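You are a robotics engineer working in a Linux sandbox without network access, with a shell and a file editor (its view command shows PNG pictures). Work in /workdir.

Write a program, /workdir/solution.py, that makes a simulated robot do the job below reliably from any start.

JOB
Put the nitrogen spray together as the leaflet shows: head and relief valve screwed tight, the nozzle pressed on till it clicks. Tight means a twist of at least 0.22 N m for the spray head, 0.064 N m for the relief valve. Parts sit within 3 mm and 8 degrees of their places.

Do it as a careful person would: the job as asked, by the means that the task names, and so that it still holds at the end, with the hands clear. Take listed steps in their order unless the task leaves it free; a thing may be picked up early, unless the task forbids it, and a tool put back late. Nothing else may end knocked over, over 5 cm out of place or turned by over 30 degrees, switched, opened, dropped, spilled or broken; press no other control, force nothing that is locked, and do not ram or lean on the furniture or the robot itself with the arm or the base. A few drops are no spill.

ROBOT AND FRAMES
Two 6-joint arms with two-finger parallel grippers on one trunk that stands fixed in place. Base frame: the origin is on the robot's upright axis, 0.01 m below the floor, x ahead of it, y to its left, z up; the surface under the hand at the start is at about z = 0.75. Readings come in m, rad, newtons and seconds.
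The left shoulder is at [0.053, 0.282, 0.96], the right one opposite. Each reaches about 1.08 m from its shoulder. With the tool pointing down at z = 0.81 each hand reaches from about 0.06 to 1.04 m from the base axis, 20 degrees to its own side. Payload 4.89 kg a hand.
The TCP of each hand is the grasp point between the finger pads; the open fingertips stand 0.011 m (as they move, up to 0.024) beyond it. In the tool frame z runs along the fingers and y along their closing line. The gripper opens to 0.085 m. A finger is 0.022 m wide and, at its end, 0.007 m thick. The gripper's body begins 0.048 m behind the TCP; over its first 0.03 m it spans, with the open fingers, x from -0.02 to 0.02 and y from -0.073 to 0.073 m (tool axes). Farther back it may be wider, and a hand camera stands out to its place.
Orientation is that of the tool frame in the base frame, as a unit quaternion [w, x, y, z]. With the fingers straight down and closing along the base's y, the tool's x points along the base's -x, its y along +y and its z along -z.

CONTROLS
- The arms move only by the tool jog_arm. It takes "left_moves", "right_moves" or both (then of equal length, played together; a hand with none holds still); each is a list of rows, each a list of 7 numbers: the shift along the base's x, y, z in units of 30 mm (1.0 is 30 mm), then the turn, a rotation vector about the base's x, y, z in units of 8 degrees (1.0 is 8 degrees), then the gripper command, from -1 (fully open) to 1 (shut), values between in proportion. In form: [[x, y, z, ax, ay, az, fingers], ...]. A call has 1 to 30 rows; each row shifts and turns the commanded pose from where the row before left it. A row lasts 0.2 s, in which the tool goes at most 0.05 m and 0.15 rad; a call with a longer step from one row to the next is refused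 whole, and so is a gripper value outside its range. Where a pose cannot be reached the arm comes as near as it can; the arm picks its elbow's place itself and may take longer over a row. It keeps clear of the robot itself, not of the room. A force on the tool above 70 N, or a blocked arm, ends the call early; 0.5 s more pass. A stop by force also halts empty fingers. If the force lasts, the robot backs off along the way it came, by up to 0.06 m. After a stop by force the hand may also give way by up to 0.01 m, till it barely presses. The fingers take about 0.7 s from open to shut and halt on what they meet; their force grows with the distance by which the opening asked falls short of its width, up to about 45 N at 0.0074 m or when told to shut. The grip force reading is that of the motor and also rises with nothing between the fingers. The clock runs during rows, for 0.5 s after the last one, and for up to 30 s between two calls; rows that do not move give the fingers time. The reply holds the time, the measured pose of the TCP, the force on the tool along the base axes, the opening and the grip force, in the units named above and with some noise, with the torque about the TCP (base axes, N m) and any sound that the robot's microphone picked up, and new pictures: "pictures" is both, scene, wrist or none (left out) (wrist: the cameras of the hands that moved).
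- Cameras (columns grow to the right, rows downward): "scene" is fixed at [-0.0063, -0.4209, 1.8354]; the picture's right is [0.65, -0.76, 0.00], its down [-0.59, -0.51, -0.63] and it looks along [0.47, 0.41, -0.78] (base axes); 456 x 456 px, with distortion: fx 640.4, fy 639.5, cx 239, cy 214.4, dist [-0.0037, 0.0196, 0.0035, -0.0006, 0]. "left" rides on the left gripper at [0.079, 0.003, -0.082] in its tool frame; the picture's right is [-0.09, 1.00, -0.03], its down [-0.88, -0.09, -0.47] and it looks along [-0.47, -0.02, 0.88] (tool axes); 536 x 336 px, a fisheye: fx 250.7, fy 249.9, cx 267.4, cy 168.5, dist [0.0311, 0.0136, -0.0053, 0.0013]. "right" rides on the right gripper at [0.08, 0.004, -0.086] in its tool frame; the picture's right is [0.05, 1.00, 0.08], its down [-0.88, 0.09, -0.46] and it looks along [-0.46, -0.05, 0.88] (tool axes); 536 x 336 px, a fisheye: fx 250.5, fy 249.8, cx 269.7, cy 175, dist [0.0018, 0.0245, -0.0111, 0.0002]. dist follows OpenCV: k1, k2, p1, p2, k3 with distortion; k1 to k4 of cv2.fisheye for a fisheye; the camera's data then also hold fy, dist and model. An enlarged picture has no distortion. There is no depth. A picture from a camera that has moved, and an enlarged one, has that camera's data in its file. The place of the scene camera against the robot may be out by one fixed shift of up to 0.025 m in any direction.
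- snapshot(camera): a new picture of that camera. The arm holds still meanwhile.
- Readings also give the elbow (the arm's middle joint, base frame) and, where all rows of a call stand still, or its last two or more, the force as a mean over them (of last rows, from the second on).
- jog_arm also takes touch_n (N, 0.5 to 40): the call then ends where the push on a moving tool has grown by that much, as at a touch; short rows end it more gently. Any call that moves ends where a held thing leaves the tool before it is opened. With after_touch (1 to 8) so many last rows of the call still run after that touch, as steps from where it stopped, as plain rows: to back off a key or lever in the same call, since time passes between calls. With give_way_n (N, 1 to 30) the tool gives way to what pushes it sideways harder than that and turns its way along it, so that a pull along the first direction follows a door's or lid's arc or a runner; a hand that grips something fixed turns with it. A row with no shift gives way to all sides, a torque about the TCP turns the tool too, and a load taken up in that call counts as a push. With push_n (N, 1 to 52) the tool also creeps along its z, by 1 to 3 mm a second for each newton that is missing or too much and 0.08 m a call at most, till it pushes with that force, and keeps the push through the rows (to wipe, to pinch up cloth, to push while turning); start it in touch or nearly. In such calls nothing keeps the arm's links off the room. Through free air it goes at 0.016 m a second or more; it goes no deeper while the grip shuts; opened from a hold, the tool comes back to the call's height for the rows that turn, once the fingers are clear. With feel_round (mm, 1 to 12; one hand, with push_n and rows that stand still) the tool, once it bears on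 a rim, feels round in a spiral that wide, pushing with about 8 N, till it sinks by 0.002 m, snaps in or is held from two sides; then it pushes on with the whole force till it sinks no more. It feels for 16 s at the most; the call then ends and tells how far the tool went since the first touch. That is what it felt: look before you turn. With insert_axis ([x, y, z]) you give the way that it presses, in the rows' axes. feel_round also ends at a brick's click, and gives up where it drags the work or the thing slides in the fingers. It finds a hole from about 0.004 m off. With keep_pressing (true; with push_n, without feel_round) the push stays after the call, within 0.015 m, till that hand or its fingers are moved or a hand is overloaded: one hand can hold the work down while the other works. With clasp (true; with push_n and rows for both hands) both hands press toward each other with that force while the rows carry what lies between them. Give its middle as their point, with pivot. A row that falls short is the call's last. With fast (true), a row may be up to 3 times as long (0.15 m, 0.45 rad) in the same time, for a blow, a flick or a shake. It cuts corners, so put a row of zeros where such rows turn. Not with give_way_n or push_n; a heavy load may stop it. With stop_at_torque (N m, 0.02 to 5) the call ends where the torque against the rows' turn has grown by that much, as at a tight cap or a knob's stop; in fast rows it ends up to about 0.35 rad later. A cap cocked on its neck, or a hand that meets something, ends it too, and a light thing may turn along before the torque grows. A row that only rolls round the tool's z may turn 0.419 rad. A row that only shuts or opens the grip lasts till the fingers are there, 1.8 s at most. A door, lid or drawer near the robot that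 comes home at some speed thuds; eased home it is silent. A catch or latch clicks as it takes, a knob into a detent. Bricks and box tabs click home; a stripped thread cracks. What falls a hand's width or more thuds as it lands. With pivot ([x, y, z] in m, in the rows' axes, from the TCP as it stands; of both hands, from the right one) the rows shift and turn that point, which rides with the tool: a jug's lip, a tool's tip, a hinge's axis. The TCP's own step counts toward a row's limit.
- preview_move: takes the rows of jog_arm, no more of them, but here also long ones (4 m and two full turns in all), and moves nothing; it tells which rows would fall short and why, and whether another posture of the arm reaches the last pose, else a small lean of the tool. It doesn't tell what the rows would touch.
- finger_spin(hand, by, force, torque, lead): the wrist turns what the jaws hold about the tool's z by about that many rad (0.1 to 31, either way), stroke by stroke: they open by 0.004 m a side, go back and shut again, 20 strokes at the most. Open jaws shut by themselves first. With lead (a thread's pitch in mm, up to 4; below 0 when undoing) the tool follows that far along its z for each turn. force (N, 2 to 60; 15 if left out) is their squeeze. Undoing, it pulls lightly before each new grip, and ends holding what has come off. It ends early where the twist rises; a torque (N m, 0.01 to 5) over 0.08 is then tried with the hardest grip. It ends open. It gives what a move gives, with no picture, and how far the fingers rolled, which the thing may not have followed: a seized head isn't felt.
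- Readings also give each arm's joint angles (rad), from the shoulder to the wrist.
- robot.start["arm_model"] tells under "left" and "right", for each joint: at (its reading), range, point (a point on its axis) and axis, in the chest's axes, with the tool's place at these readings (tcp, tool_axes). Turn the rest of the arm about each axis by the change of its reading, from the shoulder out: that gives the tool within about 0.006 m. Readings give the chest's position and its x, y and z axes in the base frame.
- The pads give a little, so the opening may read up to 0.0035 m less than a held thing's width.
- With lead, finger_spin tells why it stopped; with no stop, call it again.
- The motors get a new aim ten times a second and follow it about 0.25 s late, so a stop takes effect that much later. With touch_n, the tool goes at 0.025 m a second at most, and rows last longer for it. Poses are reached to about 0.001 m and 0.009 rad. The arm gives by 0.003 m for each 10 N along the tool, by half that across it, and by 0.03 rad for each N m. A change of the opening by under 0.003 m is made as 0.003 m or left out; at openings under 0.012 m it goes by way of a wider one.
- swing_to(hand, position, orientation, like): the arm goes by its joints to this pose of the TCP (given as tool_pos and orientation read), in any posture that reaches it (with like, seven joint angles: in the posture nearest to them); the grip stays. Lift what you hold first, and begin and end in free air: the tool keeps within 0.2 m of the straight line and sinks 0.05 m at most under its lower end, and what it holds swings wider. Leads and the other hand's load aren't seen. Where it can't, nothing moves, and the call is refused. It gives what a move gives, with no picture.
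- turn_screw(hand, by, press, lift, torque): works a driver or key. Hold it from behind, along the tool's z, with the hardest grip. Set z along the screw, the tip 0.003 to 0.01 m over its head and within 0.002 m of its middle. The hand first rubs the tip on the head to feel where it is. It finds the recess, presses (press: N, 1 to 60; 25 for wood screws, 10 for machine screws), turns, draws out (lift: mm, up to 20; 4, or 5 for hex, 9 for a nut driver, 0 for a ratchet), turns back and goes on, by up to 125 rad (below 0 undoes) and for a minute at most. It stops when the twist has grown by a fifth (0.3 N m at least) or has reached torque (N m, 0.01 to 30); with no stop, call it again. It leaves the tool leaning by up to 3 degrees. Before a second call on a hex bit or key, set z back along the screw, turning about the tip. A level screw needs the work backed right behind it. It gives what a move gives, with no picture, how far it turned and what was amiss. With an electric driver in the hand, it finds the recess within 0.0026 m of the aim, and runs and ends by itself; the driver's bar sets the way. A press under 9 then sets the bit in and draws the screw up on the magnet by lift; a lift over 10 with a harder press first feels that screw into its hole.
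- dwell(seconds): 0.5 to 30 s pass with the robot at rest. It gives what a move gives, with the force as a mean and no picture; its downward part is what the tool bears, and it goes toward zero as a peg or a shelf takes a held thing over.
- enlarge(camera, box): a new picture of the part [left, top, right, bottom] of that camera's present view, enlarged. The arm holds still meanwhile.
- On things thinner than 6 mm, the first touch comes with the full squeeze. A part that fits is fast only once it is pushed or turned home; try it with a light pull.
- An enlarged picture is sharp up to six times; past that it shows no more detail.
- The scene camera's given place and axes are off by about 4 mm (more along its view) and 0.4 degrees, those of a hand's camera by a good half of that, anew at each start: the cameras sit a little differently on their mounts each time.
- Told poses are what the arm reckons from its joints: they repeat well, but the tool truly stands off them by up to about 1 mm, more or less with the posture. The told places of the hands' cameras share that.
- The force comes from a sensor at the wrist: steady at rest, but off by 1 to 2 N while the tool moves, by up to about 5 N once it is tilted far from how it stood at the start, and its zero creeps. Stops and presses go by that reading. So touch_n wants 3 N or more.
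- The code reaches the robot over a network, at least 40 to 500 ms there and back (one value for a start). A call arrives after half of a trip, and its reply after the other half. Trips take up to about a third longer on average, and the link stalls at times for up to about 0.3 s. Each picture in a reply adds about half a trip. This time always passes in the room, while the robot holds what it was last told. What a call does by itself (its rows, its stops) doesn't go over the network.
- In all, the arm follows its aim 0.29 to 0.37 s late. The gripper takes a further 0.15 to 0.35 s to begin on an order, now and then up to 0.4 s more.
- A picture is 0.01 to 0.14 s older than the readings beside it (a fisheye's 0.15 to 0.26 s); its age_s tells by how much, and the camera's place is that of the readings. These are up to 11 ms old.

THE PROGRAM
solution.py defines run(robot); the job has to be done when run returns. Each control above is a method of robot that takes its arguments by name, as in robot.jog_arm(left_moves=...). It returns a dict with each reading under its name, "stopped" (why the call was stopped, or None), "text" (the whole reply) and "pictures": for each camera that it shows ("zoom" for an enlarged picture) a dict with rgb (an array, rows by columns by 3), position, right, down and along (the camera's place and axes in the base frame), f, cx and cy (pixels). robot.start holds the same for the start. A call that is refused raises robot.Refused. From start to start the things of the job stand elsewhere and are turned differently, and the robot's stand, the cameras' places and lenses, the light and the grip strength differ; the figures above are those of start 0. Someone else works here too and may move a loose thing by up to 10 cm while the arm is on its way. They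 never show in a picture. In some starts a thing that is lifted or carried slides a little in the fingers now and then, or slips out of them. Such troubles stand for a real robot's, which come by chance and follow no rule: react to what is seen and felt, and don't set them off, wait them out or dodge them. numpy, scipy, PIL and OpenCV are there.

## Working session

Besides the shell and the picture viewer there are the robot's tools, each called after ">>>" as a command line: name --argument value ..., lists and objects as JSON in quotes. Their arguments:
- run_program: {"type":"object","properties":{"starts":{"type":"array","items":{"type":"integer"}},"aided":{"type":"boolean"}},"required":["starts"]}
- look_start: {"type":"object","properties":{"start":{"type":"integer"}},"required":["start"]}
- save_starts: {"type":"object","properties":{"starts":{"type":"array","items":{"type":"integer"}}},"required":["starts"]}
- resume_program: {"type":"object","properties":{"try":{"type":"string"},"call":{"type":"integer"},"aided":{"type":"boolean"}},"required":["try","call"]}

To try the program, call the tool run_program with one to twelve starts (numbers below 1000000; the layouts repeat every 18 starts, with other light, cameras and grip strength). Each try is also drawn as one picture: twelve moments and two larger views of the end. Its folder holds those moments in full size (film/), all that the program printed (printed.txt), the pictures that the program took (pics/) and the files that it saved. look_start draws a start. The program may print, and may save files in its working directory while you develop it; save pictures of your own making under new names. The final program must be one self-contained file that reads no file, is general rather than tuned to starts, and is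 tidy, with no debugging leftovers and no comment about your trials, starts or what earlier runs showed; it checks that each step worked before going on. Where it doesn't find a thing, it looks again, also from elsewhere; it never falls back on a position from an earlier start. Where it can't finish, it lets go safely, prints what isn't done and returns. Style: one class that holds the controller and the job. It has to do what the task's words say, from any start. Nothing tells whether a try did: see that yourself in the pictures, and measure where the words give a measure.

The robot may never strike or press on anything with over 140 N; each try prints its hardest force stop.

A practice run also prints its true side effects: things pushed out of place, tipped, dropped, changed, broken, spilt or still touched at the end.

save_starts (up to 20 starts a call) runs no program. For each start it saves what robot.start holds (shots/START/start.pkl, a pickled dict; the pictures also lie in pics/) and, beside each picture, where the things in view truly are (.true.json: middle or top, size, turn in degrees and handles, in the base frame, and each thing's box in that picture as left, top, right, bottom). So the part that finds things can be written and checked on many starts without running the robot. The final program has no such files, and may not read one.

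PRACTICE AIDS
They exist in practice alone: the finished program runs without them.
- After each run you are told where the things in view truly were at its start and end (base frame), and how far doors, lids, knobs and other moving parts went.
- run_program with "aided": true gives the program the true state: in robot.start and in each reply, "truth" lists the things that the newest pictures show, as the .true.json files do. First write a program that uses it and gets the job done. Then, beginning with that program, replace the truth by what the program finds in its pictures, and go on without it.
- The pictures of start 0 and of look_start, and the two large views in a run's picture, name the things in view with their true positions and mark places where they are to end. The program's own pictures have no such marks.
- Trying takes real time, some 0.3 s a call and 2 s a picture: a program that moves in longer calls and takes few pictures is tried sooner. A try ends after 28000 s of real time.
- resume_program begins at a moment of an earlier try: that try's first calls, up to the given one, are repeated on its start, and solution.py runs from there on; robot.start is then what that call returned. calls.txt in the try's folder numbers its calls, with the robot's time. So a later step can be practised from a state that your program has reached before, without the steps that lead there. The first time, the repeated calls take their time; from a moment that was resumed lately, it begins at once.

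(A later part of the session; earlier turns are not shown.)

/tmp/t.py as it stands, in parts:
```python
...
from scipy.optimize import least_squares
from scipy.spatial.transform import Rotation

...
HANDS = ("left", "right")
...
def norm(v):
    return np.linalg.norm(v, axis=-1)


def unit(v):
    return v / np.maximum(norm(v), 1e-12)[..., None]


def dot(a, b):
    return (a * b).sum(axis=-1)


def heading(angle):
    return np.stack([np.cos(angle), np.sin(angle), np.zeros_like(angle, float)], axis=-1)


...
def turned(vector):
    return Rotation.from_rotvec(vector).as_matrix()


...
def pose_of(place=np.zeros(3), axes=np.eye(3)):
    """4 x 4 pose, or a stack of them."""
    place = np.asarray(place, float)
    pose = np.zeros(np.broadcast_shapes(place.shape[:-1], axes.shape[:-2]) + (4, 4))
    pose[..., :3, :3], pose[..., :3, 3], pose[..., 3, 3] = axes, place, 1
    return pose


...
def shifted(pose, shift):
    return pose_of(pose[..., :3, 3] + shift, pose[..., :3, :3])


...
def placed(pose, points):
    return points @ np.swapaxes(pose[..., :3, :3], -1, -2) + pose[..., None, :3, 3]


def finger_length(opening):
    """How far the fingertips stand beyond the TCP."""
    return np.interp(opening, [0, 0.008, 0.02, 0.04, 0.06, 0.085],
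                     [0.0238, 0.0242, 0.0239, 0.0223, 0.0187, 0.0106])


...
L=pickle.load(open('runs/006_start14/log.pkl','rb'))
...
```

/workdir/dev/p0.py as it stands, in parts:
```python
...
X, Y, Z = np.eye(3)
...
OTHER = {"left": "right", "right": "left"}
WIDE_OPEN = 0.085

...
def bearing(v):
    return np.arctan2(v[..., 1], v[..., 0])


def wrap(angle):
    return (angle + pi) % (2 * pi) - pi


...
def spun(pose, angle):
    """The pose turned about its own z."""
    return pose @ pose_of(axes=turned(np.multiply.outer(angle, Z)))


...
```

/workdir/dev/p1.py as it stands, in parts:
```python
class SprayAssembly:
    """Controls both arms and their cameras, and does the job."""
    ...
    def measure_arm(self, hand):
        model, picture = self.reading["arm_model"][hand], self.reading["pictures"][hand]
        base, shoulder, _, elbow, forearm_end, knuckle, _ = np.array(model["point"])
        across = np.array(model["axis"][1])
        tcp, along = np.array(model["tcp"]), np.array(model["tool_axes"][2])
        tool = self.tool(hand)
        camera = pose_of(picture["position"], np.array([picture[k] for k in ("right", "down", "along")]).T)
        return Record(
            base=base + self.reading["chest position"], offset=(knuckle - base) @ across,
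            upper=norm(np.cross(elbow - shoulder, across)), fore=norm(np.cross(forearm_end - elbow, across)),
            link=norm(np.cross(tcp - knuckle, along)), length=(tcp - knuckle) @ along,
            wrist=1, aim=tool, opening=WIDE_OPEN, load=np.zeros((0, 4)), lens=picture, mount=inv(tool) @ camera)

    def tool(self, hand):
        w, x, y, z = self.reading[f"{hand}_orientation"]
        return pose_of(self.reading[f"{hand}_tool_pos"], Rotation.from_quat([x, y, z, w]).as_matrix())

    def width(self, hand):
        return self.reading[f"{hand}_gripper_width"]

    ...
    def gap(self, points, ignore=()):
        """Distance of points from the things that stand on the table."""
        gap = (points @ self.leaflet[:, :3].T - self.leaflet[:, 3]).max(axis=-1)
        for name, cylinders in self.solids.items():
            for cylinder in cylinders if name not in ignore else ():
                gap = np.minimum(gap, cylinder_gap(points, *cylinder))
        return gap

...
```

View /workdir/view/a.png

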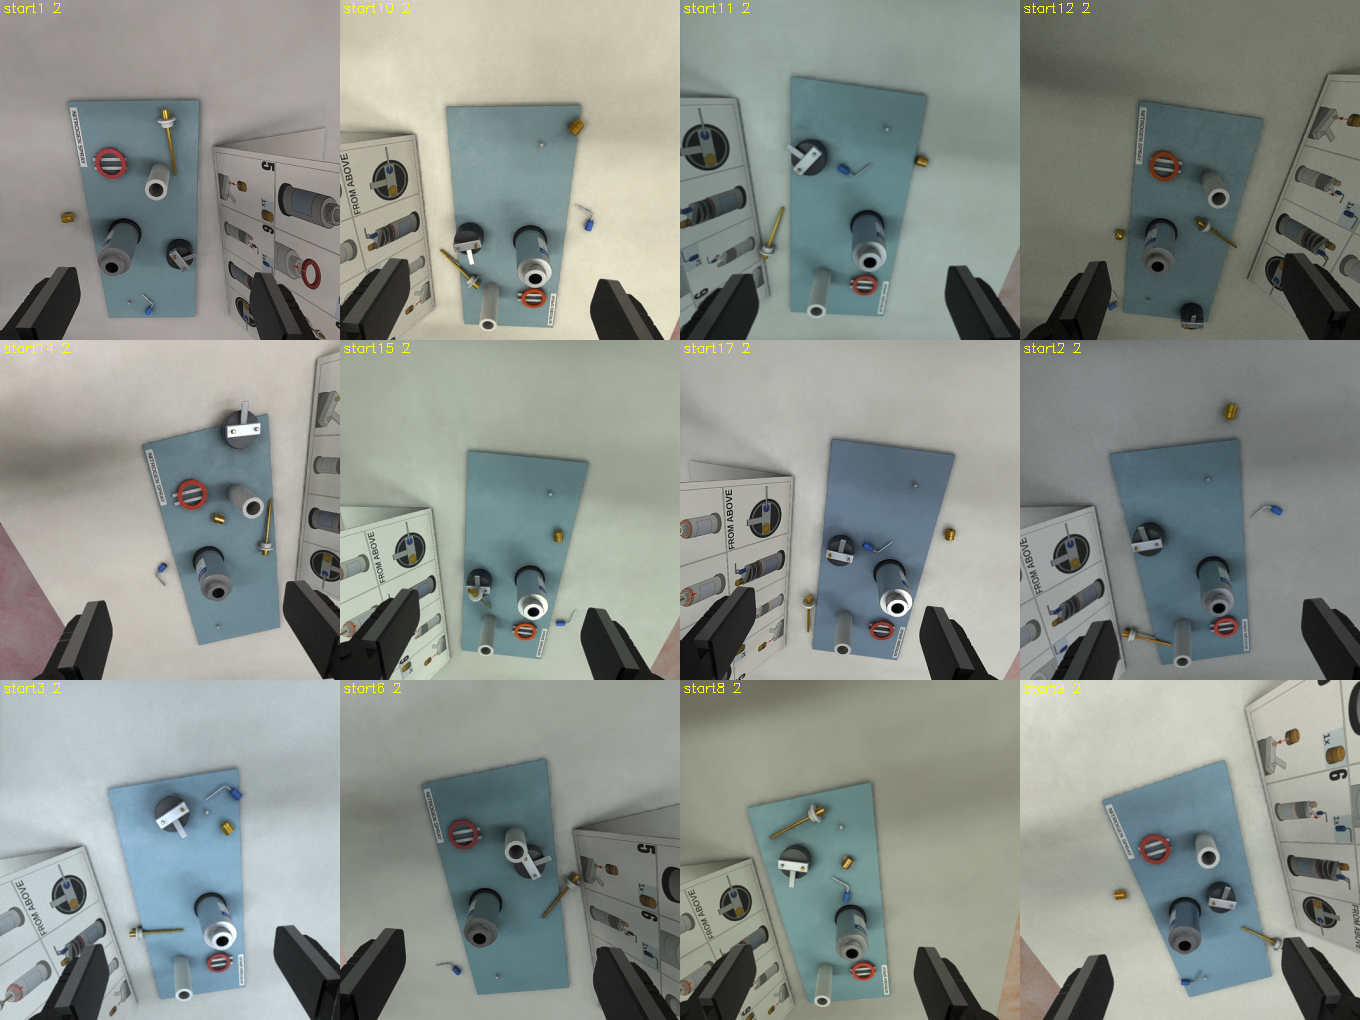

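View /workdir/view/b.png

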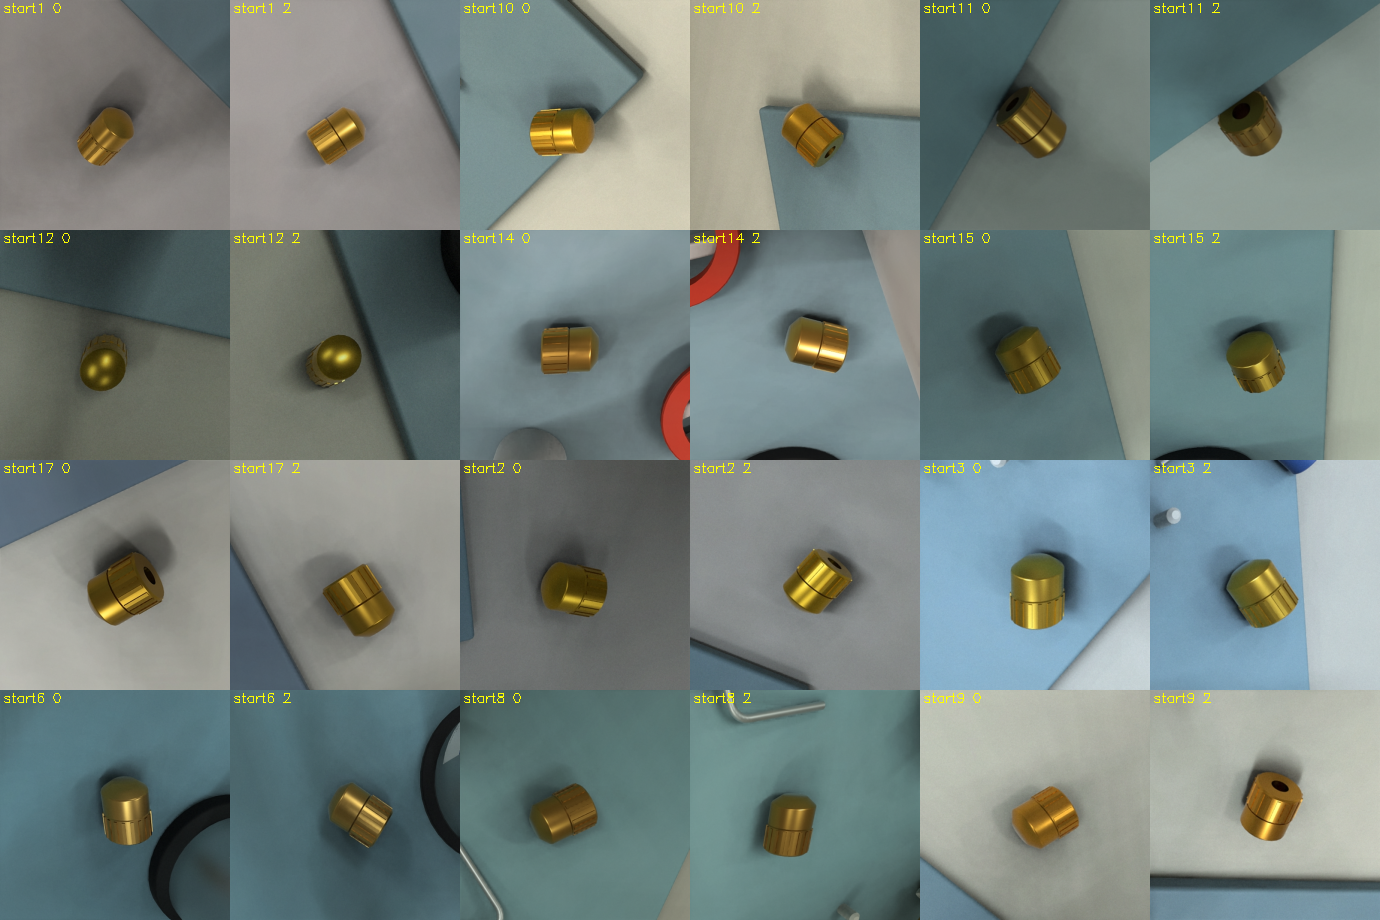

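View /workdir/view/c.png

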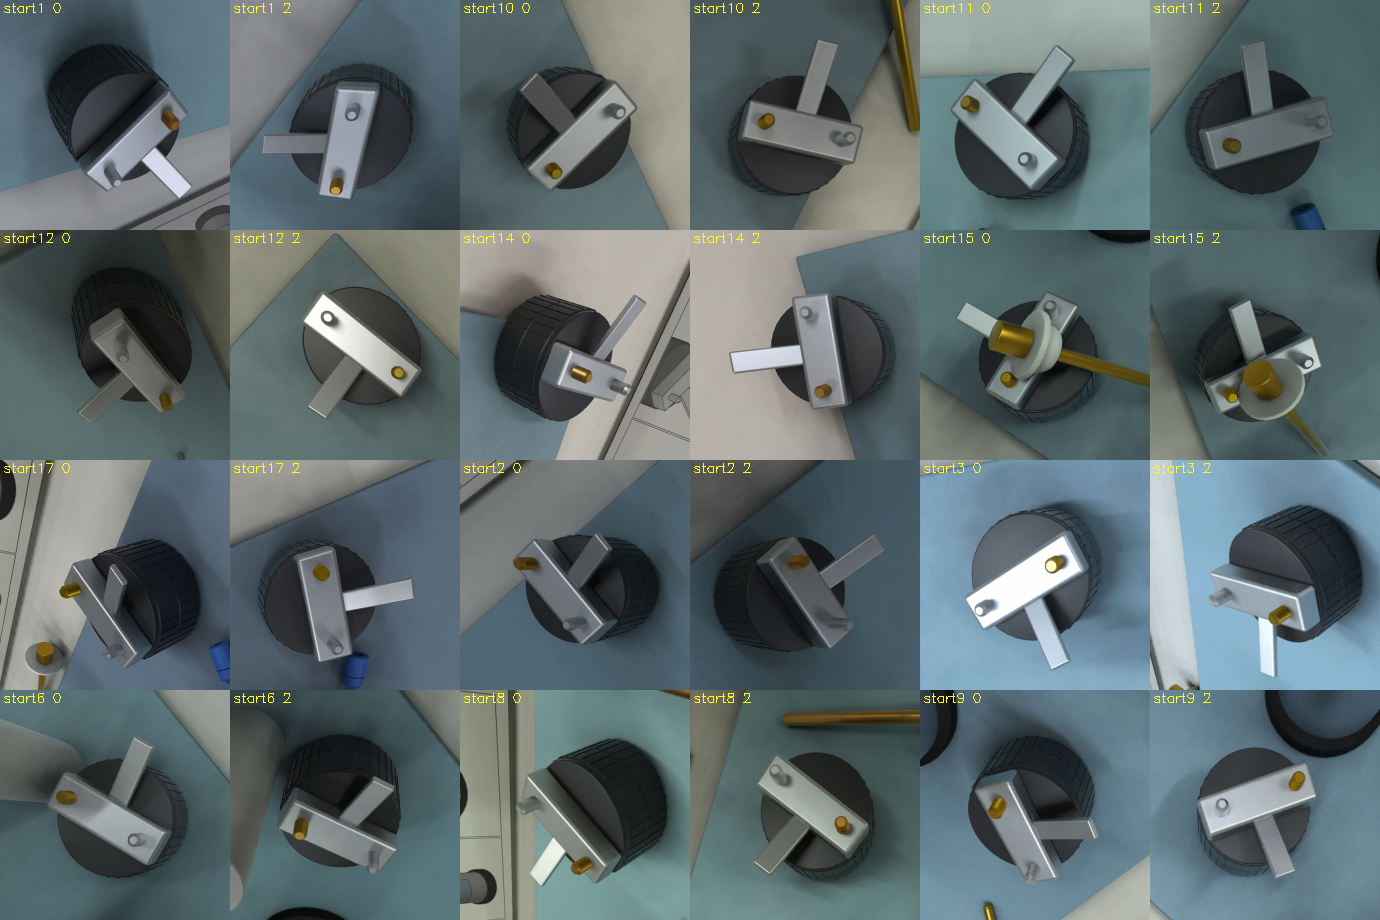

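```bash
cd /workdir; cat > dev/p0b.py <<'E'
def lathe(*profile, x=0.0):
    """Points of a round body about an upright axis, from (radius, height) pairs in mm."""
    around = heading(np.arange(48) * pi / 24)
    return np.vstack([radius * around + [x, 0, height] for radius, height in profile]) / 1000


def box(xs, ys, zs):
    return np.array(list(itertools.product(xs, ys, zs))) / 1000


def piece(points, tint=None):
    """A convex piece of a thing, and the colour that sets it off from its ground."""
    solid = np.ptp(points, axis=0).min() > 0
    faces = np.unique(ConvexHull(points).equations.round(6), axis=0) if solid else None
    return Record(points=points, tint=tint, faces=faces)


def hidden_by(faces, eye, points):
    """Whether a convex body lies between the eye and each point."""
    a, b = faces[:, :3] @ eye + faces[:, 3] - 0.0003, points @ faces[:, :3].T + faces[:, 3] - 0.0003
    share = a / (a - b + 1e-12)
    return np.where(b < a, share, 0).max(axis=1) < np.minimum(np.where(b > a, share, 1).min(axis=1), 1)


E
sed -i 's/^from scipy.spatial.transform import Rotation/from scipy.spatial import ConvexHull\nfrom scipy.spatial.transform import Rotation/' dev/p0.py
cat > dev/p0c.py <<'E'
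SHAPES = {
    "canister": [piece(lathe((11, 121)), "dark"), piece(lathe((29, 104)))],
}


E
cat > dev/p2b.py <<'E'
    def view_of(self, hand, picture):
        """A picture with its camera, its colours corrected, and the gripper's place in it."""
        camera = pose_of(picture["position"], np.array([picture[k] for k in ("right", "down", "along")]).T)
        half, tip = 500 * self.width(hand), 1000 * finger_length(self.width(hand))
        gripper = [box((-42, 42), (-45, 45), (-140, -78)), box((-21, 21), (-45, 45), (-80, -62))]
        for side in (1, -1):
            gripper += [box((-12, 12), (side * (half - 0.5), side * (half + 15)), (tip - 45, tip + 1)),
                        box((-21, 21), (side * (half + 1), side * (half + 45)), (-85, tip - 37))]
        rgb = cv2.GaussianBlur(np.float32(picture["rgb"] / self.arms[hand].white), (0, 0), 0.8)
        return Record(hand=hand, camera=camera, f=picture["f"], middle=np.array([picture["cx"], picture["cy"]]),
                      rgb=rgb, tints={}, gripper=[piece(placed(self.tool(hand), p)).faces for p in gripper])

    def eye(self, view):
        return view.camera @ self.arms[view.hand].correction

    def project(self, view, points):
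        eye = self.eye(view)
        ray = (points - eye[:3, 3]) @ eye[:3, :3]
        return view.middle + view.f * ray[..., :2] / np.maximum(ray[..., 2:], 1e-3)

    def sees(self, view, points, ignore=None):
        """Whether each point is in the picture, clear of the gripper and, with ignore, of the other things."""
        pixels, eye = self.project(view, points), self.eye(view)[:3, 3]
        seen = ((pixels > 3) & (pixels < np.array(view.rgb.shape[1::-1]) - 4)).all(axis=1)
        for faces in view.gripper:
            seen[seen] = ~hidden_by(faces, eye, points[seen])
        if ignore is not None:
            ray = points[seen] + np.arange(0.008, 0.16, 0.012)[:, None, None] * unit(eye - points[seen])
            seen[seen] = self.gap(ray, ignore).min(axis=0) > 0
        return seen

    @staticmethod
    def tint(view, name):
        """How much each pixel has the named colour, from 0 to 1."""
        if name not in view.tints:
            red, green, blue = np.moveaxis(np.log(view.rgb + 12), -1, 0)
            bright = np.maximum(np.maximum(red, green), blue)
            measure = {
                "brass": lambda: np.minimum(np.minimum(red, green) - blue - 0.3, 2.3 * green - red - 1.3 * blue),
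                "red": lambda: np.minimum(red - np.maximum(green, blue) - 0.35, red + 1.3 * blue - 2.3 * green),
                "blue": lambda: np.minimum(blue - green - 0.3, blue - red - 0.8),
                "board": lambda: 3 * (blue - red - 0.16),
                "dark": lambda: (np.median(bright) - bright - 0.6) / 3,
            }[name]()
            view.tints[name] = np.clip(0.5 + 2 * measure, 0, 1)
        return view.tints[name]

    @staticmethod
    def sample(image, pixels):
        return cv2.remap(image, np.float32(pixels), None, cv2.INTER_LINEAR, borderMode=cv2.BORDER_REPLICATE)

    def outline(self, view, name, pose):
        """Per piece: visible points of its outline in the thing's frame, and their outward normals in the picture."""
        eye = placed(inv(pose), self.eye(view)[None, :3, 3])[0] / self.scale
        for part in SHAPES[name]:
            pixels = self.project(view, placed(pose, self.scale * part.points))
            loop = cv2.convexHull(np.float32(pixels), returnPoints=False)[:, 0]
            loop = np.append(loop, loop[0])
            sides = np.diff(pixels[loop], axis=0)
            length = np.append(0, np.cumsum(norm(sides)))
            stops = np.linspace(0, length[-1], int(np.clip(length[-1] / 6, 8, 80)) + 2)[1:-1]
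            points = np.stack([np.interp(stops, length, part.points[loop, k]) for k in range(3)], axis=1)
            normals = unit(sides[np.searchsorted(length, stops) - 1] @ [[0, -1], [1, 0]])
            seen = self.sees(view, placed(pose, self.scale * points), self.neighbours(name))
            for other in SHAPES[name]:
                if other is not part and other.faces is not None:
                    seen &= ~hidden_by(other.faces, eye, points)
            if seen.any():
                yield part, self.scale * points[seen], normals[seen]

    def edges(self, view, name, pose, reach):
        """Rows of outline point, normal, the picture's edge along that normal, and whether there is one."""
        rows = [np.zeros((0, 7))]
        span = int(max(reach * view.f / norm(pose[:3, 3] - view.camera[:3, 3]), 4))
        steps = np.arange(-span - 1, span + 2)
        for part, points, normals in self.outline(view, name, pose):
            pixels = self.project(view, placed(pose, points))
            across = pixels[:, None] + steps[:, None] * normals[:, None]
            aside = 1.5 * (normals @ [[0, 1], [-1, 0]])[:, None]
            colour = sum(self.sample(view.rgb, across + k * aside) for k in (-1, 0, 1)) / 3
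            strength = norm(colour[:, 2:] - colour[:, :-2]) / (norm(colour.mean(axis=1))[:, None] + 40)
            if part.tint:
                tint = self.sample(self.tint(view, part.tint), across)
                fall = ndimage.uniform_filter1d(tint[:, :-2] - tint[:, 2:], 5, axis=1)
                strength = (strength + 0.5 * fall) * np.clip(fall / 0.06, 0, 1)
            best = 1 + (strength * np.exp(-(steps[1:-1] / span) ** 2))[:, 1:-1].argmax(axis=1)
            before, peak, after = (strength[np.arange(len(best)), best + k] for k in (-1, 0, 1))
            fine = np.clip((after - before) / np.maximum(4 * peak - 2 * before - 2 * after, 1e-6), -1, 1)
            rows.append(np.column_stack([points, normals, dot(normals, pixels) + best - span + fine, peak > 0.035]))
        return np.vstack(rows)

    def misfit(self, view, pose, rows):
        return dot(rows[:, 3:5], self.project(view, placed(pose, rows[:, :3]))) - rows[:, 5]

    def fit(self, name, pose, views, freedom=np.eye(6), reaches=(0.004, 0.003, 0.002, 0.0012, 0.0007, 0, 0)):
        """Moves the pose till the thing's outline lies on the pictures' edges; also gives the share that does.

        freedom: rows of allowed motions, each a shift and a turn about the thing's middle, in base axes.
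        """
        middle = self.scale * SHAPES[name][0].points.mean(axis=0)

        def moved(amounts):
            motion, pivot = amounts @ freedom, placed(pose, middle[None])[0]
            return pose_of(pivot + motion[:3], turned(motion[3:] / 0.02)) @ shifted(pose, -pivot)

        def misfits(amounts):
            trial = moved(amounts)
            return np.concatenate([self.misfit(view, trial, rows) for view, rows in zip(views, found)])

        still = np.zeros(len(freedom))
        for reach in reaches:
            found = [self.edges(view, name, pose, reach) for view in views]
            valid, errors, step = np.vstack(found)[:, 6], misfits(still), still
            if valid.sum() < 8:
                return pose, 0.0
            slopes = np.column_stack([(misfits(1e-5 * e) - errors) / 1e-5 for e in np.eye(len(freedom))])
            for _ in range(4):
                weights = valid / (1 + ((errors + slopes @ step) / max(0.7, 1500 * reach)) ** 2)
                step = -np.linalg.solve(slopes.T * weights @ slopes + 1e6 * np.eye(len(freedom)),
                                        slopes.T @ (weights * errors))
            pose = moved(step)
        return pose, float(np.mean(valid * np.exp(-(misfits(still) / 2) ** 2)))

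    def neighbours(self, name):
        return (name,)

E
cat > dev/off.py <<'E'
import pickle,glob,time,sys
np.set_printoptions(precision=4, suppress=True, linewidth=170)
def load(f):
    st=int(f.split('start')[1].split('/')[0])
    d=pickle.load(open(f'/workdir/shots/{st%18}/start.pkl','rb')); s=SprayAssembly(Record(start=d)); s.st=st
    s.L=[e for e in pickle.load(open(f,'rb')) if 'dist' not in e['pic'] and e['hand']!='scene']; s.T=s.L[-1]['T']
    for h in HANDS:
        px=np.vstack([e['pic']['rgb'][::6,::6].reshape(-1,3) for e in s.L if e['hand']==h and e['tag']=='survey']).astype(float)
        px=px[(px.sum(1)>np.median(px.sum(1)))&(px.max(1)<250)]
        s.arms[h].white=np.median(px/px.mean(1,keepdims=True),axis=0); s.arms[h].correction=np.eye(4)
    s.scale=.96
    return s
def views(s,tag,hand=None):
    out=[]
    for e in s.L:
        if e['tag']==tag and hand in (None,e['hand']):
            h=e['hand']; T=e['tool'][h]; s.reading[h+'_tool_pos']=T[:3,3]; s.reading[h+'_orientation']=Rotation.from_matrix(T[:3,:3]).as_quat(scalar_first=True); s.reading[h+'_gripper_width']=e['width'][h]
            out.append(s.view_of(h,e['pic']))
    return out
def draw(s,v,name,pose,size=536,crop=True,txt=''):
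    k=2; im=cv2.resize(np.clip(v.rgb*110/np.median(v.rgb),0,255).astype(np.uint8),None,fx=k,fy=k)
    r=s.edges(v,name,pose,0); px=(s.project(v,placed(pose,r[:,:3]))+.5)*k-.5; e=s.misfit(v,pose,r)
    for p,ok,x in zip(px,r[:,6],e): cv2.circle(im,tuple((p*8).astype(int)),12,(0,255,0) if ok and abs(x)<1.5 else (255,0,255),-1,cv2.LINE_AA,3)
    if crop and len(px):
        c=(px.min(0)+px.max(0))/2; a=int(min(np.ptp(px,axis=0).max()/2+25,len(im)/2)); c=np.clip(c,a,len(im)-a).astype(int); im=im[c[1]-a:c[1]+a,c[0]-a:c[0]+a]
    im=cv2.resize(im,(size,size),interpolation=cv2.INTER_AREA); cv2.putText(im,txt,(3,12),0,.45,(255,255,0)); return im
def tile(ims,n,f='a'):
    ims=list(ims)
    while len(ims)%n: ims.append(ims[0]*0)
    cv2.imwrite(f'/workdir/view/{f}.png',np.vstack([np.hstack(ims[i:i+n]) for i in range(0,len(ims),n)])[...,::-1])
FILES=sorted(glob.glob('/workdir/runs/007*/log.pkl'))
E
cat > dev/o.sh <<'E'
#!/bin/bash
cd /workdir; cat dev/p0.py dev/p0b.py dev/p0c.py dev/p1.py dev/p2*.py $(ls dev/p3*.py 2>/dev/null) dev/off.py - > /tmp/t.py; python3 /tmp/t.py
E
chmod +x dev/o.sh; dev/o.sh <<'E'
ims=[]
for f in FILES:
    s=load(f); s.leaflet=np.array([[0,0,1,0.]]); t=s.T['spray canister']; P=pose_of([*t['centre'][:2],t['foot_top_z'][0]]); s.scale=s.T['nitrogen spray board']['size'][0]/.5
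    for h in HANDS:
        V=views(s,'can',h); rows=[]
        full=SHAPES['canister']
        for v in V:
            rr=[]
            for pc in full:
                SHAPES['canister']=[pc]
                p,sc=s.fit('canister',P if pc is full[0] else p,[v],np.eye(6)[:3],(.008,.006,.004,.002,.001,0,0) if pc is full[0] else (.002,.0015,.001,0,0)); r=s.edges(v,'canister',p,0); rr.append(r[(r[:,6]>0)&(abs(s.misfit(v,p,r))<1.5)])
            SHAPES['canister']=full
            rows.append(rr)
        def res(x):
            s.arms[h].correction=pose_of(x[:3],turned(x[3:6])); o=[]
            for v,rr in zip(V,rows):
                for k,r in enumerate(rr):
                    r=r.copy(); r[:,:2]*=1+x[9+k]; r[:,2]+=k*x[11]; o.append(s.misfit(v,shifted(P,x[6:9]),r))
            return np.concatenate(o+[x[3:6]/.004*8,x[:3]/.003*8])
        o=least_squares(res,np.zeros(12),loss='soft_l1'); x=o.x; res(x)
        print(s.st,h[0],'s %.3f'%s.scale,'cam',(x[:3]*1e3).round(1),np.degrees(x[3:6]).round(2),'pos',(x[6:9]*1e3).round(1),'r %.2f %.2f z %.1f'%(11*(1+x[9]),29*(1+x[10]),104+x[11]*1e3),'rms %.2f'%o.fun[:-6].std())
        ims.append(draw(s,V[2],'canister',shifted(P,x[6:9]),230))
tile(ims,6)
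E
```

```text
1 l s 0.948 cam [ 1.2 -0.3 -4.7] [ 0.65 -0.53 -0.26] pos [ 0.3  0.8 -0.6] r 10.96 28.37 z 104.4 rms 2.00
1 r s 0.948 cam [-0.7 -1.9 -1.2] [ 0.04 -0.49  0.01] pos [ 0.2  0.7 -0.7] r 10.91 28.31 z 104.2 rms 1.66
10 l s 0.968 cam [ 1.1 -2.5  0.2] [0.   0.01 0.36] pos [ 0.4 -0.  -0.8] r 10.91 28.82 z 104.0 rms 1.75
10 r s 0.968 cam [-0.5  1.5 -1. ] [0.26 0.09 0.45] pos [-0.1 -0.1 -1.1] r 10.83 28.02 z 105.1 rms 0.75
11 l s 0.996 cam [ 0.2 -1.1  4. ] [0.   0.62 0.01] pos [-0.7 -0.5 -0.5] r 10.85 28.36 z 104.6 rms 1.75
11 r s 0.996 cam [ 0.6 -2.1  1.3] [-0.19 -0.34  0.  ] pos [-0.4 -0.5 -0.5] r 10.90 28.45 z 104.5 rms 1.75
12 l s 0.946 cam [-0.8 -1.  -3.1] [-0.13 -0.01 -0.03] pos [-0.6  0.3  0.1] r 10.89 28.11 z 104.4 rms 1.67
12 r s 0.946 cam [0.1 1.7 1.2] [ 0.01  0.05 -0.24] pos [-0.1  0.2 -1.4] r 10.92 28.76 z 104.0 rms 1.80
14 l s 0.930 cam [-2.5 -1.3  2. ] [-0.24  0.18 -0.17] pos [-0.1  1.8  0.5] r 10.87 28.71 z 104.0 rms 1.63
14 r s 0.930 cam [-1.2  2.  -0.5] [-0.03 -0.01  0.07] pos [-0.2  0.4 -0.2] r 10.92 28.01 z 105.0 rms 0.51
15 l s 0.934 cam [-1.   0.2 -2.4] [0.01 0.01 0.02] pos [0.9 0.7 0.5] r 10.94 28.43 z 103.7 rms 1.46
15 r s 0.934 cam [-0.5  1.8 -6.4] [-0.    0.3  -0.22] pos [ 0.8  0.7 -0.3] r 10.91 28.15 z 104.9 rms 1.63
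17 l s 0.964 cam [-1.2 -3.2 -3.4] [0.13 0.03 0.17] pos [-0.3 -0.3 -0.9] r 10.90 28.62 z 103.9 rms 1.74
17 r s 0.964 cam [ 0.9 -0.4 -2.8] [ 0.02 -0.33  0.14] pos [ 0.3 -0.1 -0.7] r 10.88 28.17 z 104.7 rms 1.40
2 l s 0.934 cam [-1.1 -2.7  2.2] [-0.01 -0.04  0.01] pos [-0.3  0.   0.2] r 10.90 28.26 z 104.6 rms 1.59
2 r s 0.934 cam [ 0.5 -1.2  4.4] [0.12 0.   0.3 ] pos [0.1 0.4 0.3] r 10.87 28.42 z 104.4 rms 1.88
3 l s 0.998 cam [-1.8 -1.1  2.4] [0.04 0.01 0.06] pos [0.8 0.6 0.1] r 10.86 28.14 z 105.0 rms 1.70
3 r s 0.998 cam [-1.8 -0.2  0.4] [0.64 0.7  0.3 ] pos [0.9 0.5 0.9] r 10.90 28.53 z 104.3 rms 1.74
6 l s 0.932 cam [ 0.  -0.7 -0. ] [-0.06 -0.79  0.31] pos [ 0.2  0.7 -1.4] r 11.25 29.28 z 104.0 rms 1.69
6 r s 0.932 cam [-0.6  1.7 -0.7] [-0.06  0.02  0.06] pos [-0.6  0.6 -0.6] r 10.86 28.55 z 103.8 rms 1.72
8 l s 0.996 cam [ 4.5 -1.4 -1.6] [-0.04 -0.86 -0.37] pos [0.  0.5 0.1] r 10.86 28.56 z 103.9 rms 1.48
8 r s 0.996 cam [-0.6  1.8 -0.6] [ 0.03 -0.88 -0.04] pos [ 0.2 -0.3  0.4] r 10.92 28.59 z 103.7 rms 1.60
9 l s 0.950 cam [ 3.1 -2.  -0.8] [-0.65 -0.21 -0.02] pos [-0.8 -0.1 -0.4] r 10.85 28.32 z 104.6 rms 1.64
9 r s 0.950 cam [-1.7 -0.2 -1.7] [ 0.02 -0.12  0.05] pos [-0.5 -0.3  0. ] r 10.96 28.85 z 103.9 rms 1.87
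```

View /workdir/view/a.png

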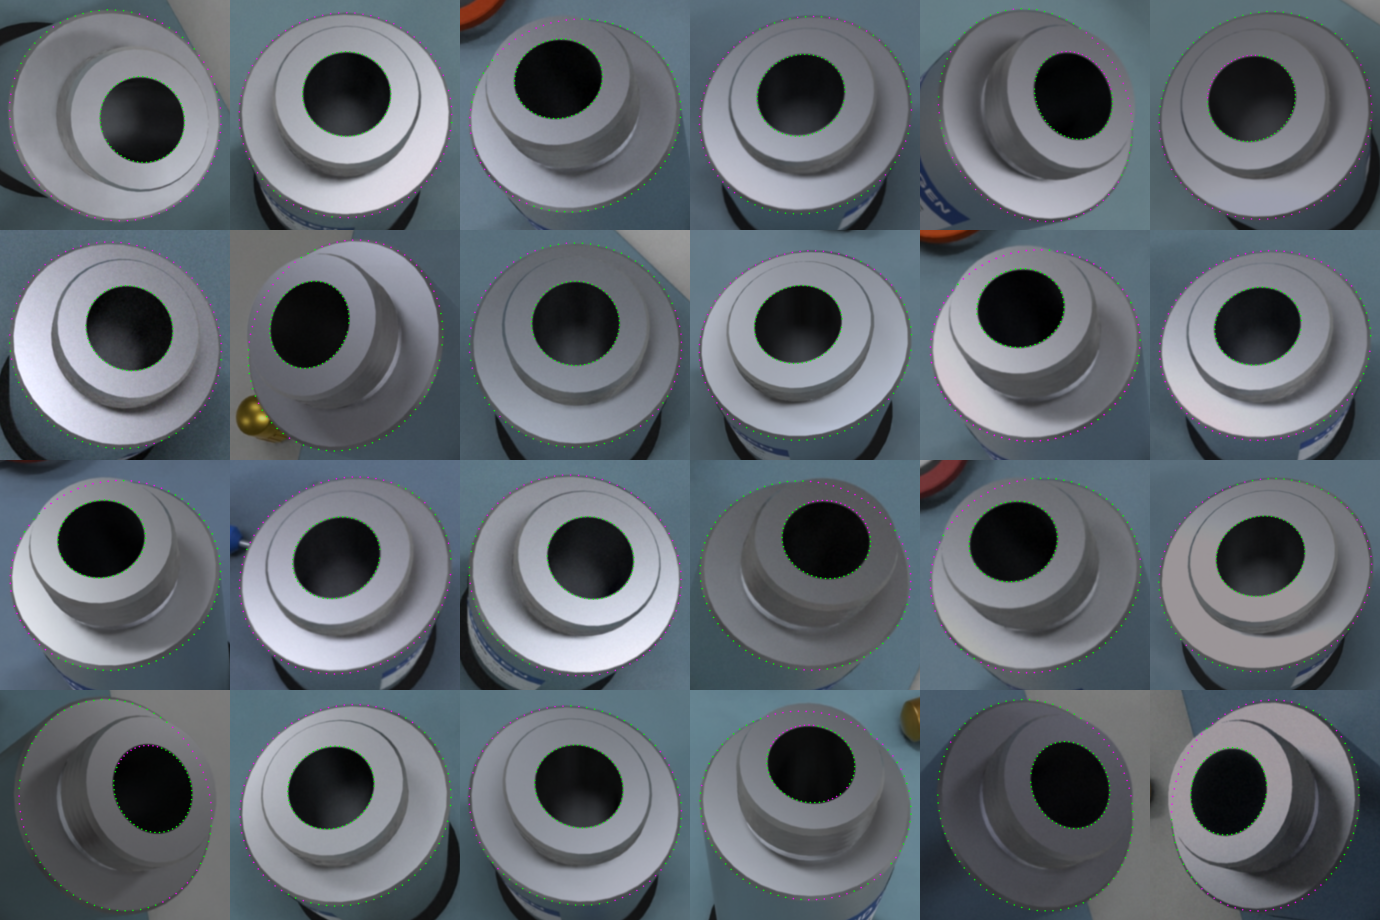

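```bash
cd /workdir; cat > dev/p0c.py <<'E'
SHAPES = {
    "board": [piece(box((-250, 250), (-110, 110), (0,)), "board")],
    "canister": [piece(lathe((10.9, 121)), "dark")],
    "ring": [piece(lathe((27, 0), (27.5, 1), (27.5, 4), (27, 5)), "red")],
    "tube": [piece(lathe((6, 100), (6, 116)), "brass"), piece(lathe((2.5, 0), (2.5, 90)), "brass"),
             piece(lathe((15, 97), (15, 100))), piece(lathe((7, 89), (10.5, 97)))],
    "valve": [piece(lathe((8.6, 0), (9, 1), (9, 10), (8.6, 18), (6, 21), (0, 22)), "brass")],
    "nozzle": [piece(lathe((6.5, 0), (6.5, 19), (3, 24)), "blue"),
               piece(lathe((1.5, 24), (1.5, 40))),
               piece(lathe((1.5, 7), (1.5, 37))[:, ::-1] + 0.0465 * Z)],
    "head": [piece(lathe((28, 0), (28, 35)), "dark"), piece(box((-26, 26), (-8, 8), (35, 47))),
             piece(lathe((2.8, 47), (2.8, 54), (1.6, 56), x=-18), "brass")],
}


E
cat > dev/p2c.py <<'E'
    def vote(self, views, points, measure, ignore=None):
        """Per view and point, the measure's picture value there; NaN where the point is not seen."""
        flat = points.reshape(-1, 3)
        values = np.full((len(views), len(flat)), np.nan)
        for row, view in zip(values, views):
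            seen = self.sees(view, flat, ignore)
            column, line = np.round(self.project(view, flat[seen])).astype(int).T
            row[seen] = measure(view)[line, column]
        return values.reshape(len(views), *points.shape[:-1])

    def rough_board(self, views):
        """Pose of the largest blue-green patch on the table, or None."""
        cells = grid([0.4, -0.6, 0.75], [1.05, 0.6, 0.751], 0.006)[:, :, 0]
        votes = self.vote(views, cells, lambda view: self.tint(view, "board") * (self.tint(view, "dark") < 0.6))
        patches, count = ndimage.label(ndimage.binary_opening((votes > 0.5).any(axis=0), iterations=3))
        if count == 0:
            return None
        patch = cells[patches == 1 + np.bincount(patches.ravel())[1:].argmax()]
        middle, sides, angle = cv2.minAreaRect(np.float32(patch[:, :2]))
        if not 0.35 < max(sides) < 0.65:
            return None
        return spun(pose_of([*middle, 0.75]), radians(angle + 90 * (sides[1] > sides[0])))

    def find_bores(self, views):
        """The two dark round openings high over the board: the canister's and the tube stand's."""
        cells = placed(self.board, grid([-0.22, -0.15, 0.075], [0.22, 0.15, 0.145], 0.004))
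        rim = 0.0135 * heading(np.arange(8) * pi / 4)
        contrast = []
        for view in views:
            light = np.log(view.rgb.mean(axis=2) + 12)
            around = [self.sample(light, self.project(view, cells.reshape(len(cells), -1, 3) + off)) for off in
                      [*rim, *(0.3 * rim[::2])]]
            step = (np.min(around[:8], axis=0) - np.max(around[8:], axis=0)).reshape(cells.shape[:3])
            contrast.append(ndimage.maximum_filter(np.clip(step, 0, 1), (3, 3, 1)))
        score, tops = ndimage.gaussian_filter(np.sqrt(contrast).mean(axis=0), 1), []
        for _ in range(2):
            best = np.unravel_index(score.argmax(), score.shape)
            tops.append((cells[best], score[best]))
            score[norm((cells - cells[best])[..., :2]) < 0.04] = 0
        return tops + [(score.max(),)]

    def find_leaflet(self, views):
        """Half-spaces that enclose the leaning leaflet, from its print seen in pairs of pictures; or None."""
        sift, points = cv2.SIFT_create(contrastThreshold=0.02), [np.zeros((0, 3))]
        marks = [sift.detectAndCompute(cv2.convertScaleAbs(view.rgb[..., 1], alpha=160 / np.median(view.rgb)), None)
                 for view in views]
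        for pair in itertools.combinations([k for k, mark in enumerate(marks) if len(mark[0]) > 2], 2):
            matches = cv2.BFMatcher().knnMatch(marks[pair[0]][1], marks[pair[1]][1], k=2)
            matches = [(a.queryIdx, a.trainIdx) for a, b in matches if a.distance < 0.8 * b.distance]
            if matches:
                pixels = [np.array([marks[k][0][i].pt for i in column]) for k, column in zip(pair, zip(*matches))]
                crossing, miss = self.intersect([views[k] for k in pair], pixels)
                points.append(crossing[miss < 0.002])
        points = np.vstack(points)
        points = points[(abs(points[:, 2] - self.floor - 0.16) < 0.14) & (norm(points - self.board[:3, 3]) < 0.65)
                        & (abs(placed(inv(self.board), points)[:, 1]) > 0.13)]
        if len(points) < 30:
            return None
        a, b, c = points[self.random.integers(len(points), size=(3, 300))]
        near = abs(dot(points[:, None] - a, unit(np.cross(b - a, c - a) + 1e-9 * Z))) < 0.005
        points = points[near[:, near.sum(axis=0).argmax()]]
        middle = points.mean(axis=0)
        normal = np.linalg.eigh(np.cov(points.T))[1][:, 0]
        normal *= np.sign(normal[2])
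        along = unit(np.cross(normal, Z))
        back = np.cross(along, Z)
        low, high = np.sort(points @ along)[[2, -3]]
        print('   n',len(points),'lean',np.degrees(np.arcsin(normal[2])).round(1),'yaw',np.degrees(bearing(along)).round(1),'w',(high-low).round(3),'top',(points[:,2].max()-self.floor).round(3))
        if len(points) < 30 or normal[2] > 0.8:
            return None
        spare = np.clip(LEAFLET_WIDTH - high + low, 0.03, None)
        top = max(self.floor + LEAFLET_HEIGHT, np.sort(points[:, 2])[-3] + 0.015)
        rear = back @ middle + (top - middle[2]) * normal[2] / norm(normal[:2]) + 0.06
        return np.array([[*normal, normal @ middle + 0.002], [*along, high + spare], [*-along, spare - low],
                         [*Z, top], [*back, rear]])

    def intersect(self, views, pixels):
        """Where the rays through matching pixels of the views meet, and by how much they miss."""
        eyes = np.array([self.eye(view) for view in views])
        rays = np.array([unit(np.insert((at - view.middle) / view.f, 2, 1, axis=-1) @ eye[:3, :3].T)
                         for view, at, eye in zip(views, pixels, eyes)])
        flatten = np.eye(3) * (1 + 1e-9) - rays[..., None] * rays[..., None, :]
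        origins = eyes[:, None, :3, 3:]
        crossing = np.linalg.solve(flatten.sum(axis=0), (flatten @ origins).sum(axis=0))
        return crossing[..., 0], norm((flatten @ (crossing - origins))[..., 0]).max(axis=0)

    def solve_camera(self, hand, views, canister):
        """Corrects the camera's place on the hand so that all views of the canister's bore agree."""
        arm, found = self.arms[hand], []
        for view in views:
            pose, share = self.fit("canister", canister, [view], SHIFT, (0.01, 0.008, 0.005, 0.003, 0.001, 0, 0))
            if share > 0.7:
                found.append((view, self.edges(view, "canister", pose, 0)))

        def misfits(x):
            arm.correction = pose_of(x[:3], turned(x[3:6]))
            pose = shifted(canister, x[6:9]) @ np.diag([1 + x[9], 1 + x[9], 1, 1])
            return np.concatenate([self.misfit(view, pose, rows) * np.sqrt(60 / len(rows)) for view, rows in found]
                                  + [x[:6] * 2000])

        if len(found) < 5:
            return None
        x = least_squares(misfits, np.zeros(10), loss="soft_l1").x
        error = np.median(abs(misfits(x)))
        return placed(shifted(canister, x[6:9]), 0.121 * self.scale * Z[None])[0], self.scale * (1 + x[9]), error, len(found), x

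E
cat >> dev/p0.py <<'E'
def grid(low, high, step):
    return np.stack(np.meshgrid(*[np.arange(a, b, step) for a, b in zip(low, high)], indexing="ij"), axis=-1)


E
sed -i 's/^WIDE_OPEN = 0.085/WIDE_OPEN = 0.085\nLEAFLET_WIDTH, LEAFLET_HEIGHT = 0.42, 0.265\nSHIFT = np.eye(6)[:3]/' dev/p0.py
dev/o.sh <<'E'
ims=[]; cal={}
for f in FILES:
    s=load(f); t=s.T['spray canister']; top=np.array([*t['centre'][:2],t['foot_top_z'][1]]); B=s.T['nitrogen spray board']; sc=B['size'][0]/.5
    V=views(s,'survey'); t0=time.time()
    s.board=s.rough_board(V); b=s.find_bores(V); s.leaflet=np.array([[0,0,1,0.]])
    Bt=spun(pose_of([*B['centre'][:2],t['foot_top_z'][0]]),radians(B['yaw']))
    print(s.st,'board',(s.board[:2,3]-B['centre'][:2]).round(3),np.degrees(wrap(2*(bearing(s.board[:3,0])-radians(B['yaw'])))/2).round(1),'can',(b[0][0]-top).round(3),b[0][1].round(2),'tube',(placed(inv(Bt),b[1][0][None])[0]/sc).round(3),b[1][1].round(2),b[2][0].round(2),round(time.time()-t0,1))
    P=pose_of(b[0][0]-.121*s.scale*Z); out=[]
    for h in HANDS:
        p,k,e,n,x=s.solve_camera(h,views(s,'can',h)+[v for v in V if v.hand==h],P)
        print('  ',h[0],((p-top)*1e3).round(1),'scale err %.3f'%(k-sc),'%.2f'%e,n,(x[:3]*1e3).round(1),np.degrees(x[3:6]).round(2)); out.append(k)
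    s.floor=t['foot_top_z'][0]; s.leaflet=s.find_leaflet(V); L=s.T['nitrogen spray leaflet']; print('   true',L['yaw'],L['size'],s.leaflet[:,3]-s.leaflet[:,:3]@L['centre'])
    cal[s.st]=dict(c={h:s.arms[h].correction for h in HANDS},scale=sc,leaflet=s.leaflet,board=Bt,floor=s.floor,top=p,stand=b[1][0])
pickle.dump(cal,open('dev/cal.pkl','wb'))
E
```

```text
1 board [-0.001 -0.001] -0.3 can [-0.001 -0.001  0.002] 0.79 tube [-0.13   0.039  0.105] 0.77 0.19 0.4
   l [0.3 0.7 0.3] scale err 0.003 0.41 8 [-0.3 -1.9 -4.9] [ 0.08 -0.08 -0.03]
   r [0.  0.7 0.1] scale err -0.002 0.34 8 [-2.5 -1.9 -0.8] [0.07 0.09 0.13]
   n 697 lean 29.9 yaw 101.6 w 0.386 top 0.213
   true -79.0 [0.409, 0.188, 0.259] [0.0218 0.2263 0.2273 0.144  0.1201]
10 board [-0.002 -0.004] 0.3 can [-0.002 -0.003  0.   ] 0.79 tube [-0.132  0.041  0.104] 0.76 0.24 0.4
   l [ 0.5  0.  -0.8] scale err 0.003 0.29 7 [ 1.  -2.4 -0. ] [0.04 0.08 0.35]
   r [ 0.   0.  -0.9] scale err -0.005 0.62 7 [ 0.1  0.8 -1.5] [ 0.01 -0.02  0.19]
   n 230 lean 29.7 yaw -86.4 w 0.369 top 0.132
   true 94.0 [0.398, 0.183, 0.252] [0.0197 0.235  0.2356 0.147  0.1235]
11 board [-0.003 -0.001] -0.4 can [-0.098 -0.122 -0.016] 0.74 tube [-0.002 -0.039  0.124] 0.68 0.22 0.4Traceback (most recent call last):
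  File "/tmp/t.py", line 665, in <module>
    p,k,e,n,x=s.solve_camera(h,views(s,'can',h)+[v for v in V if v.hand==h],P)
    ^^^^^^^^^
TypeError: cannot unpack non-iterable NoneType object
```

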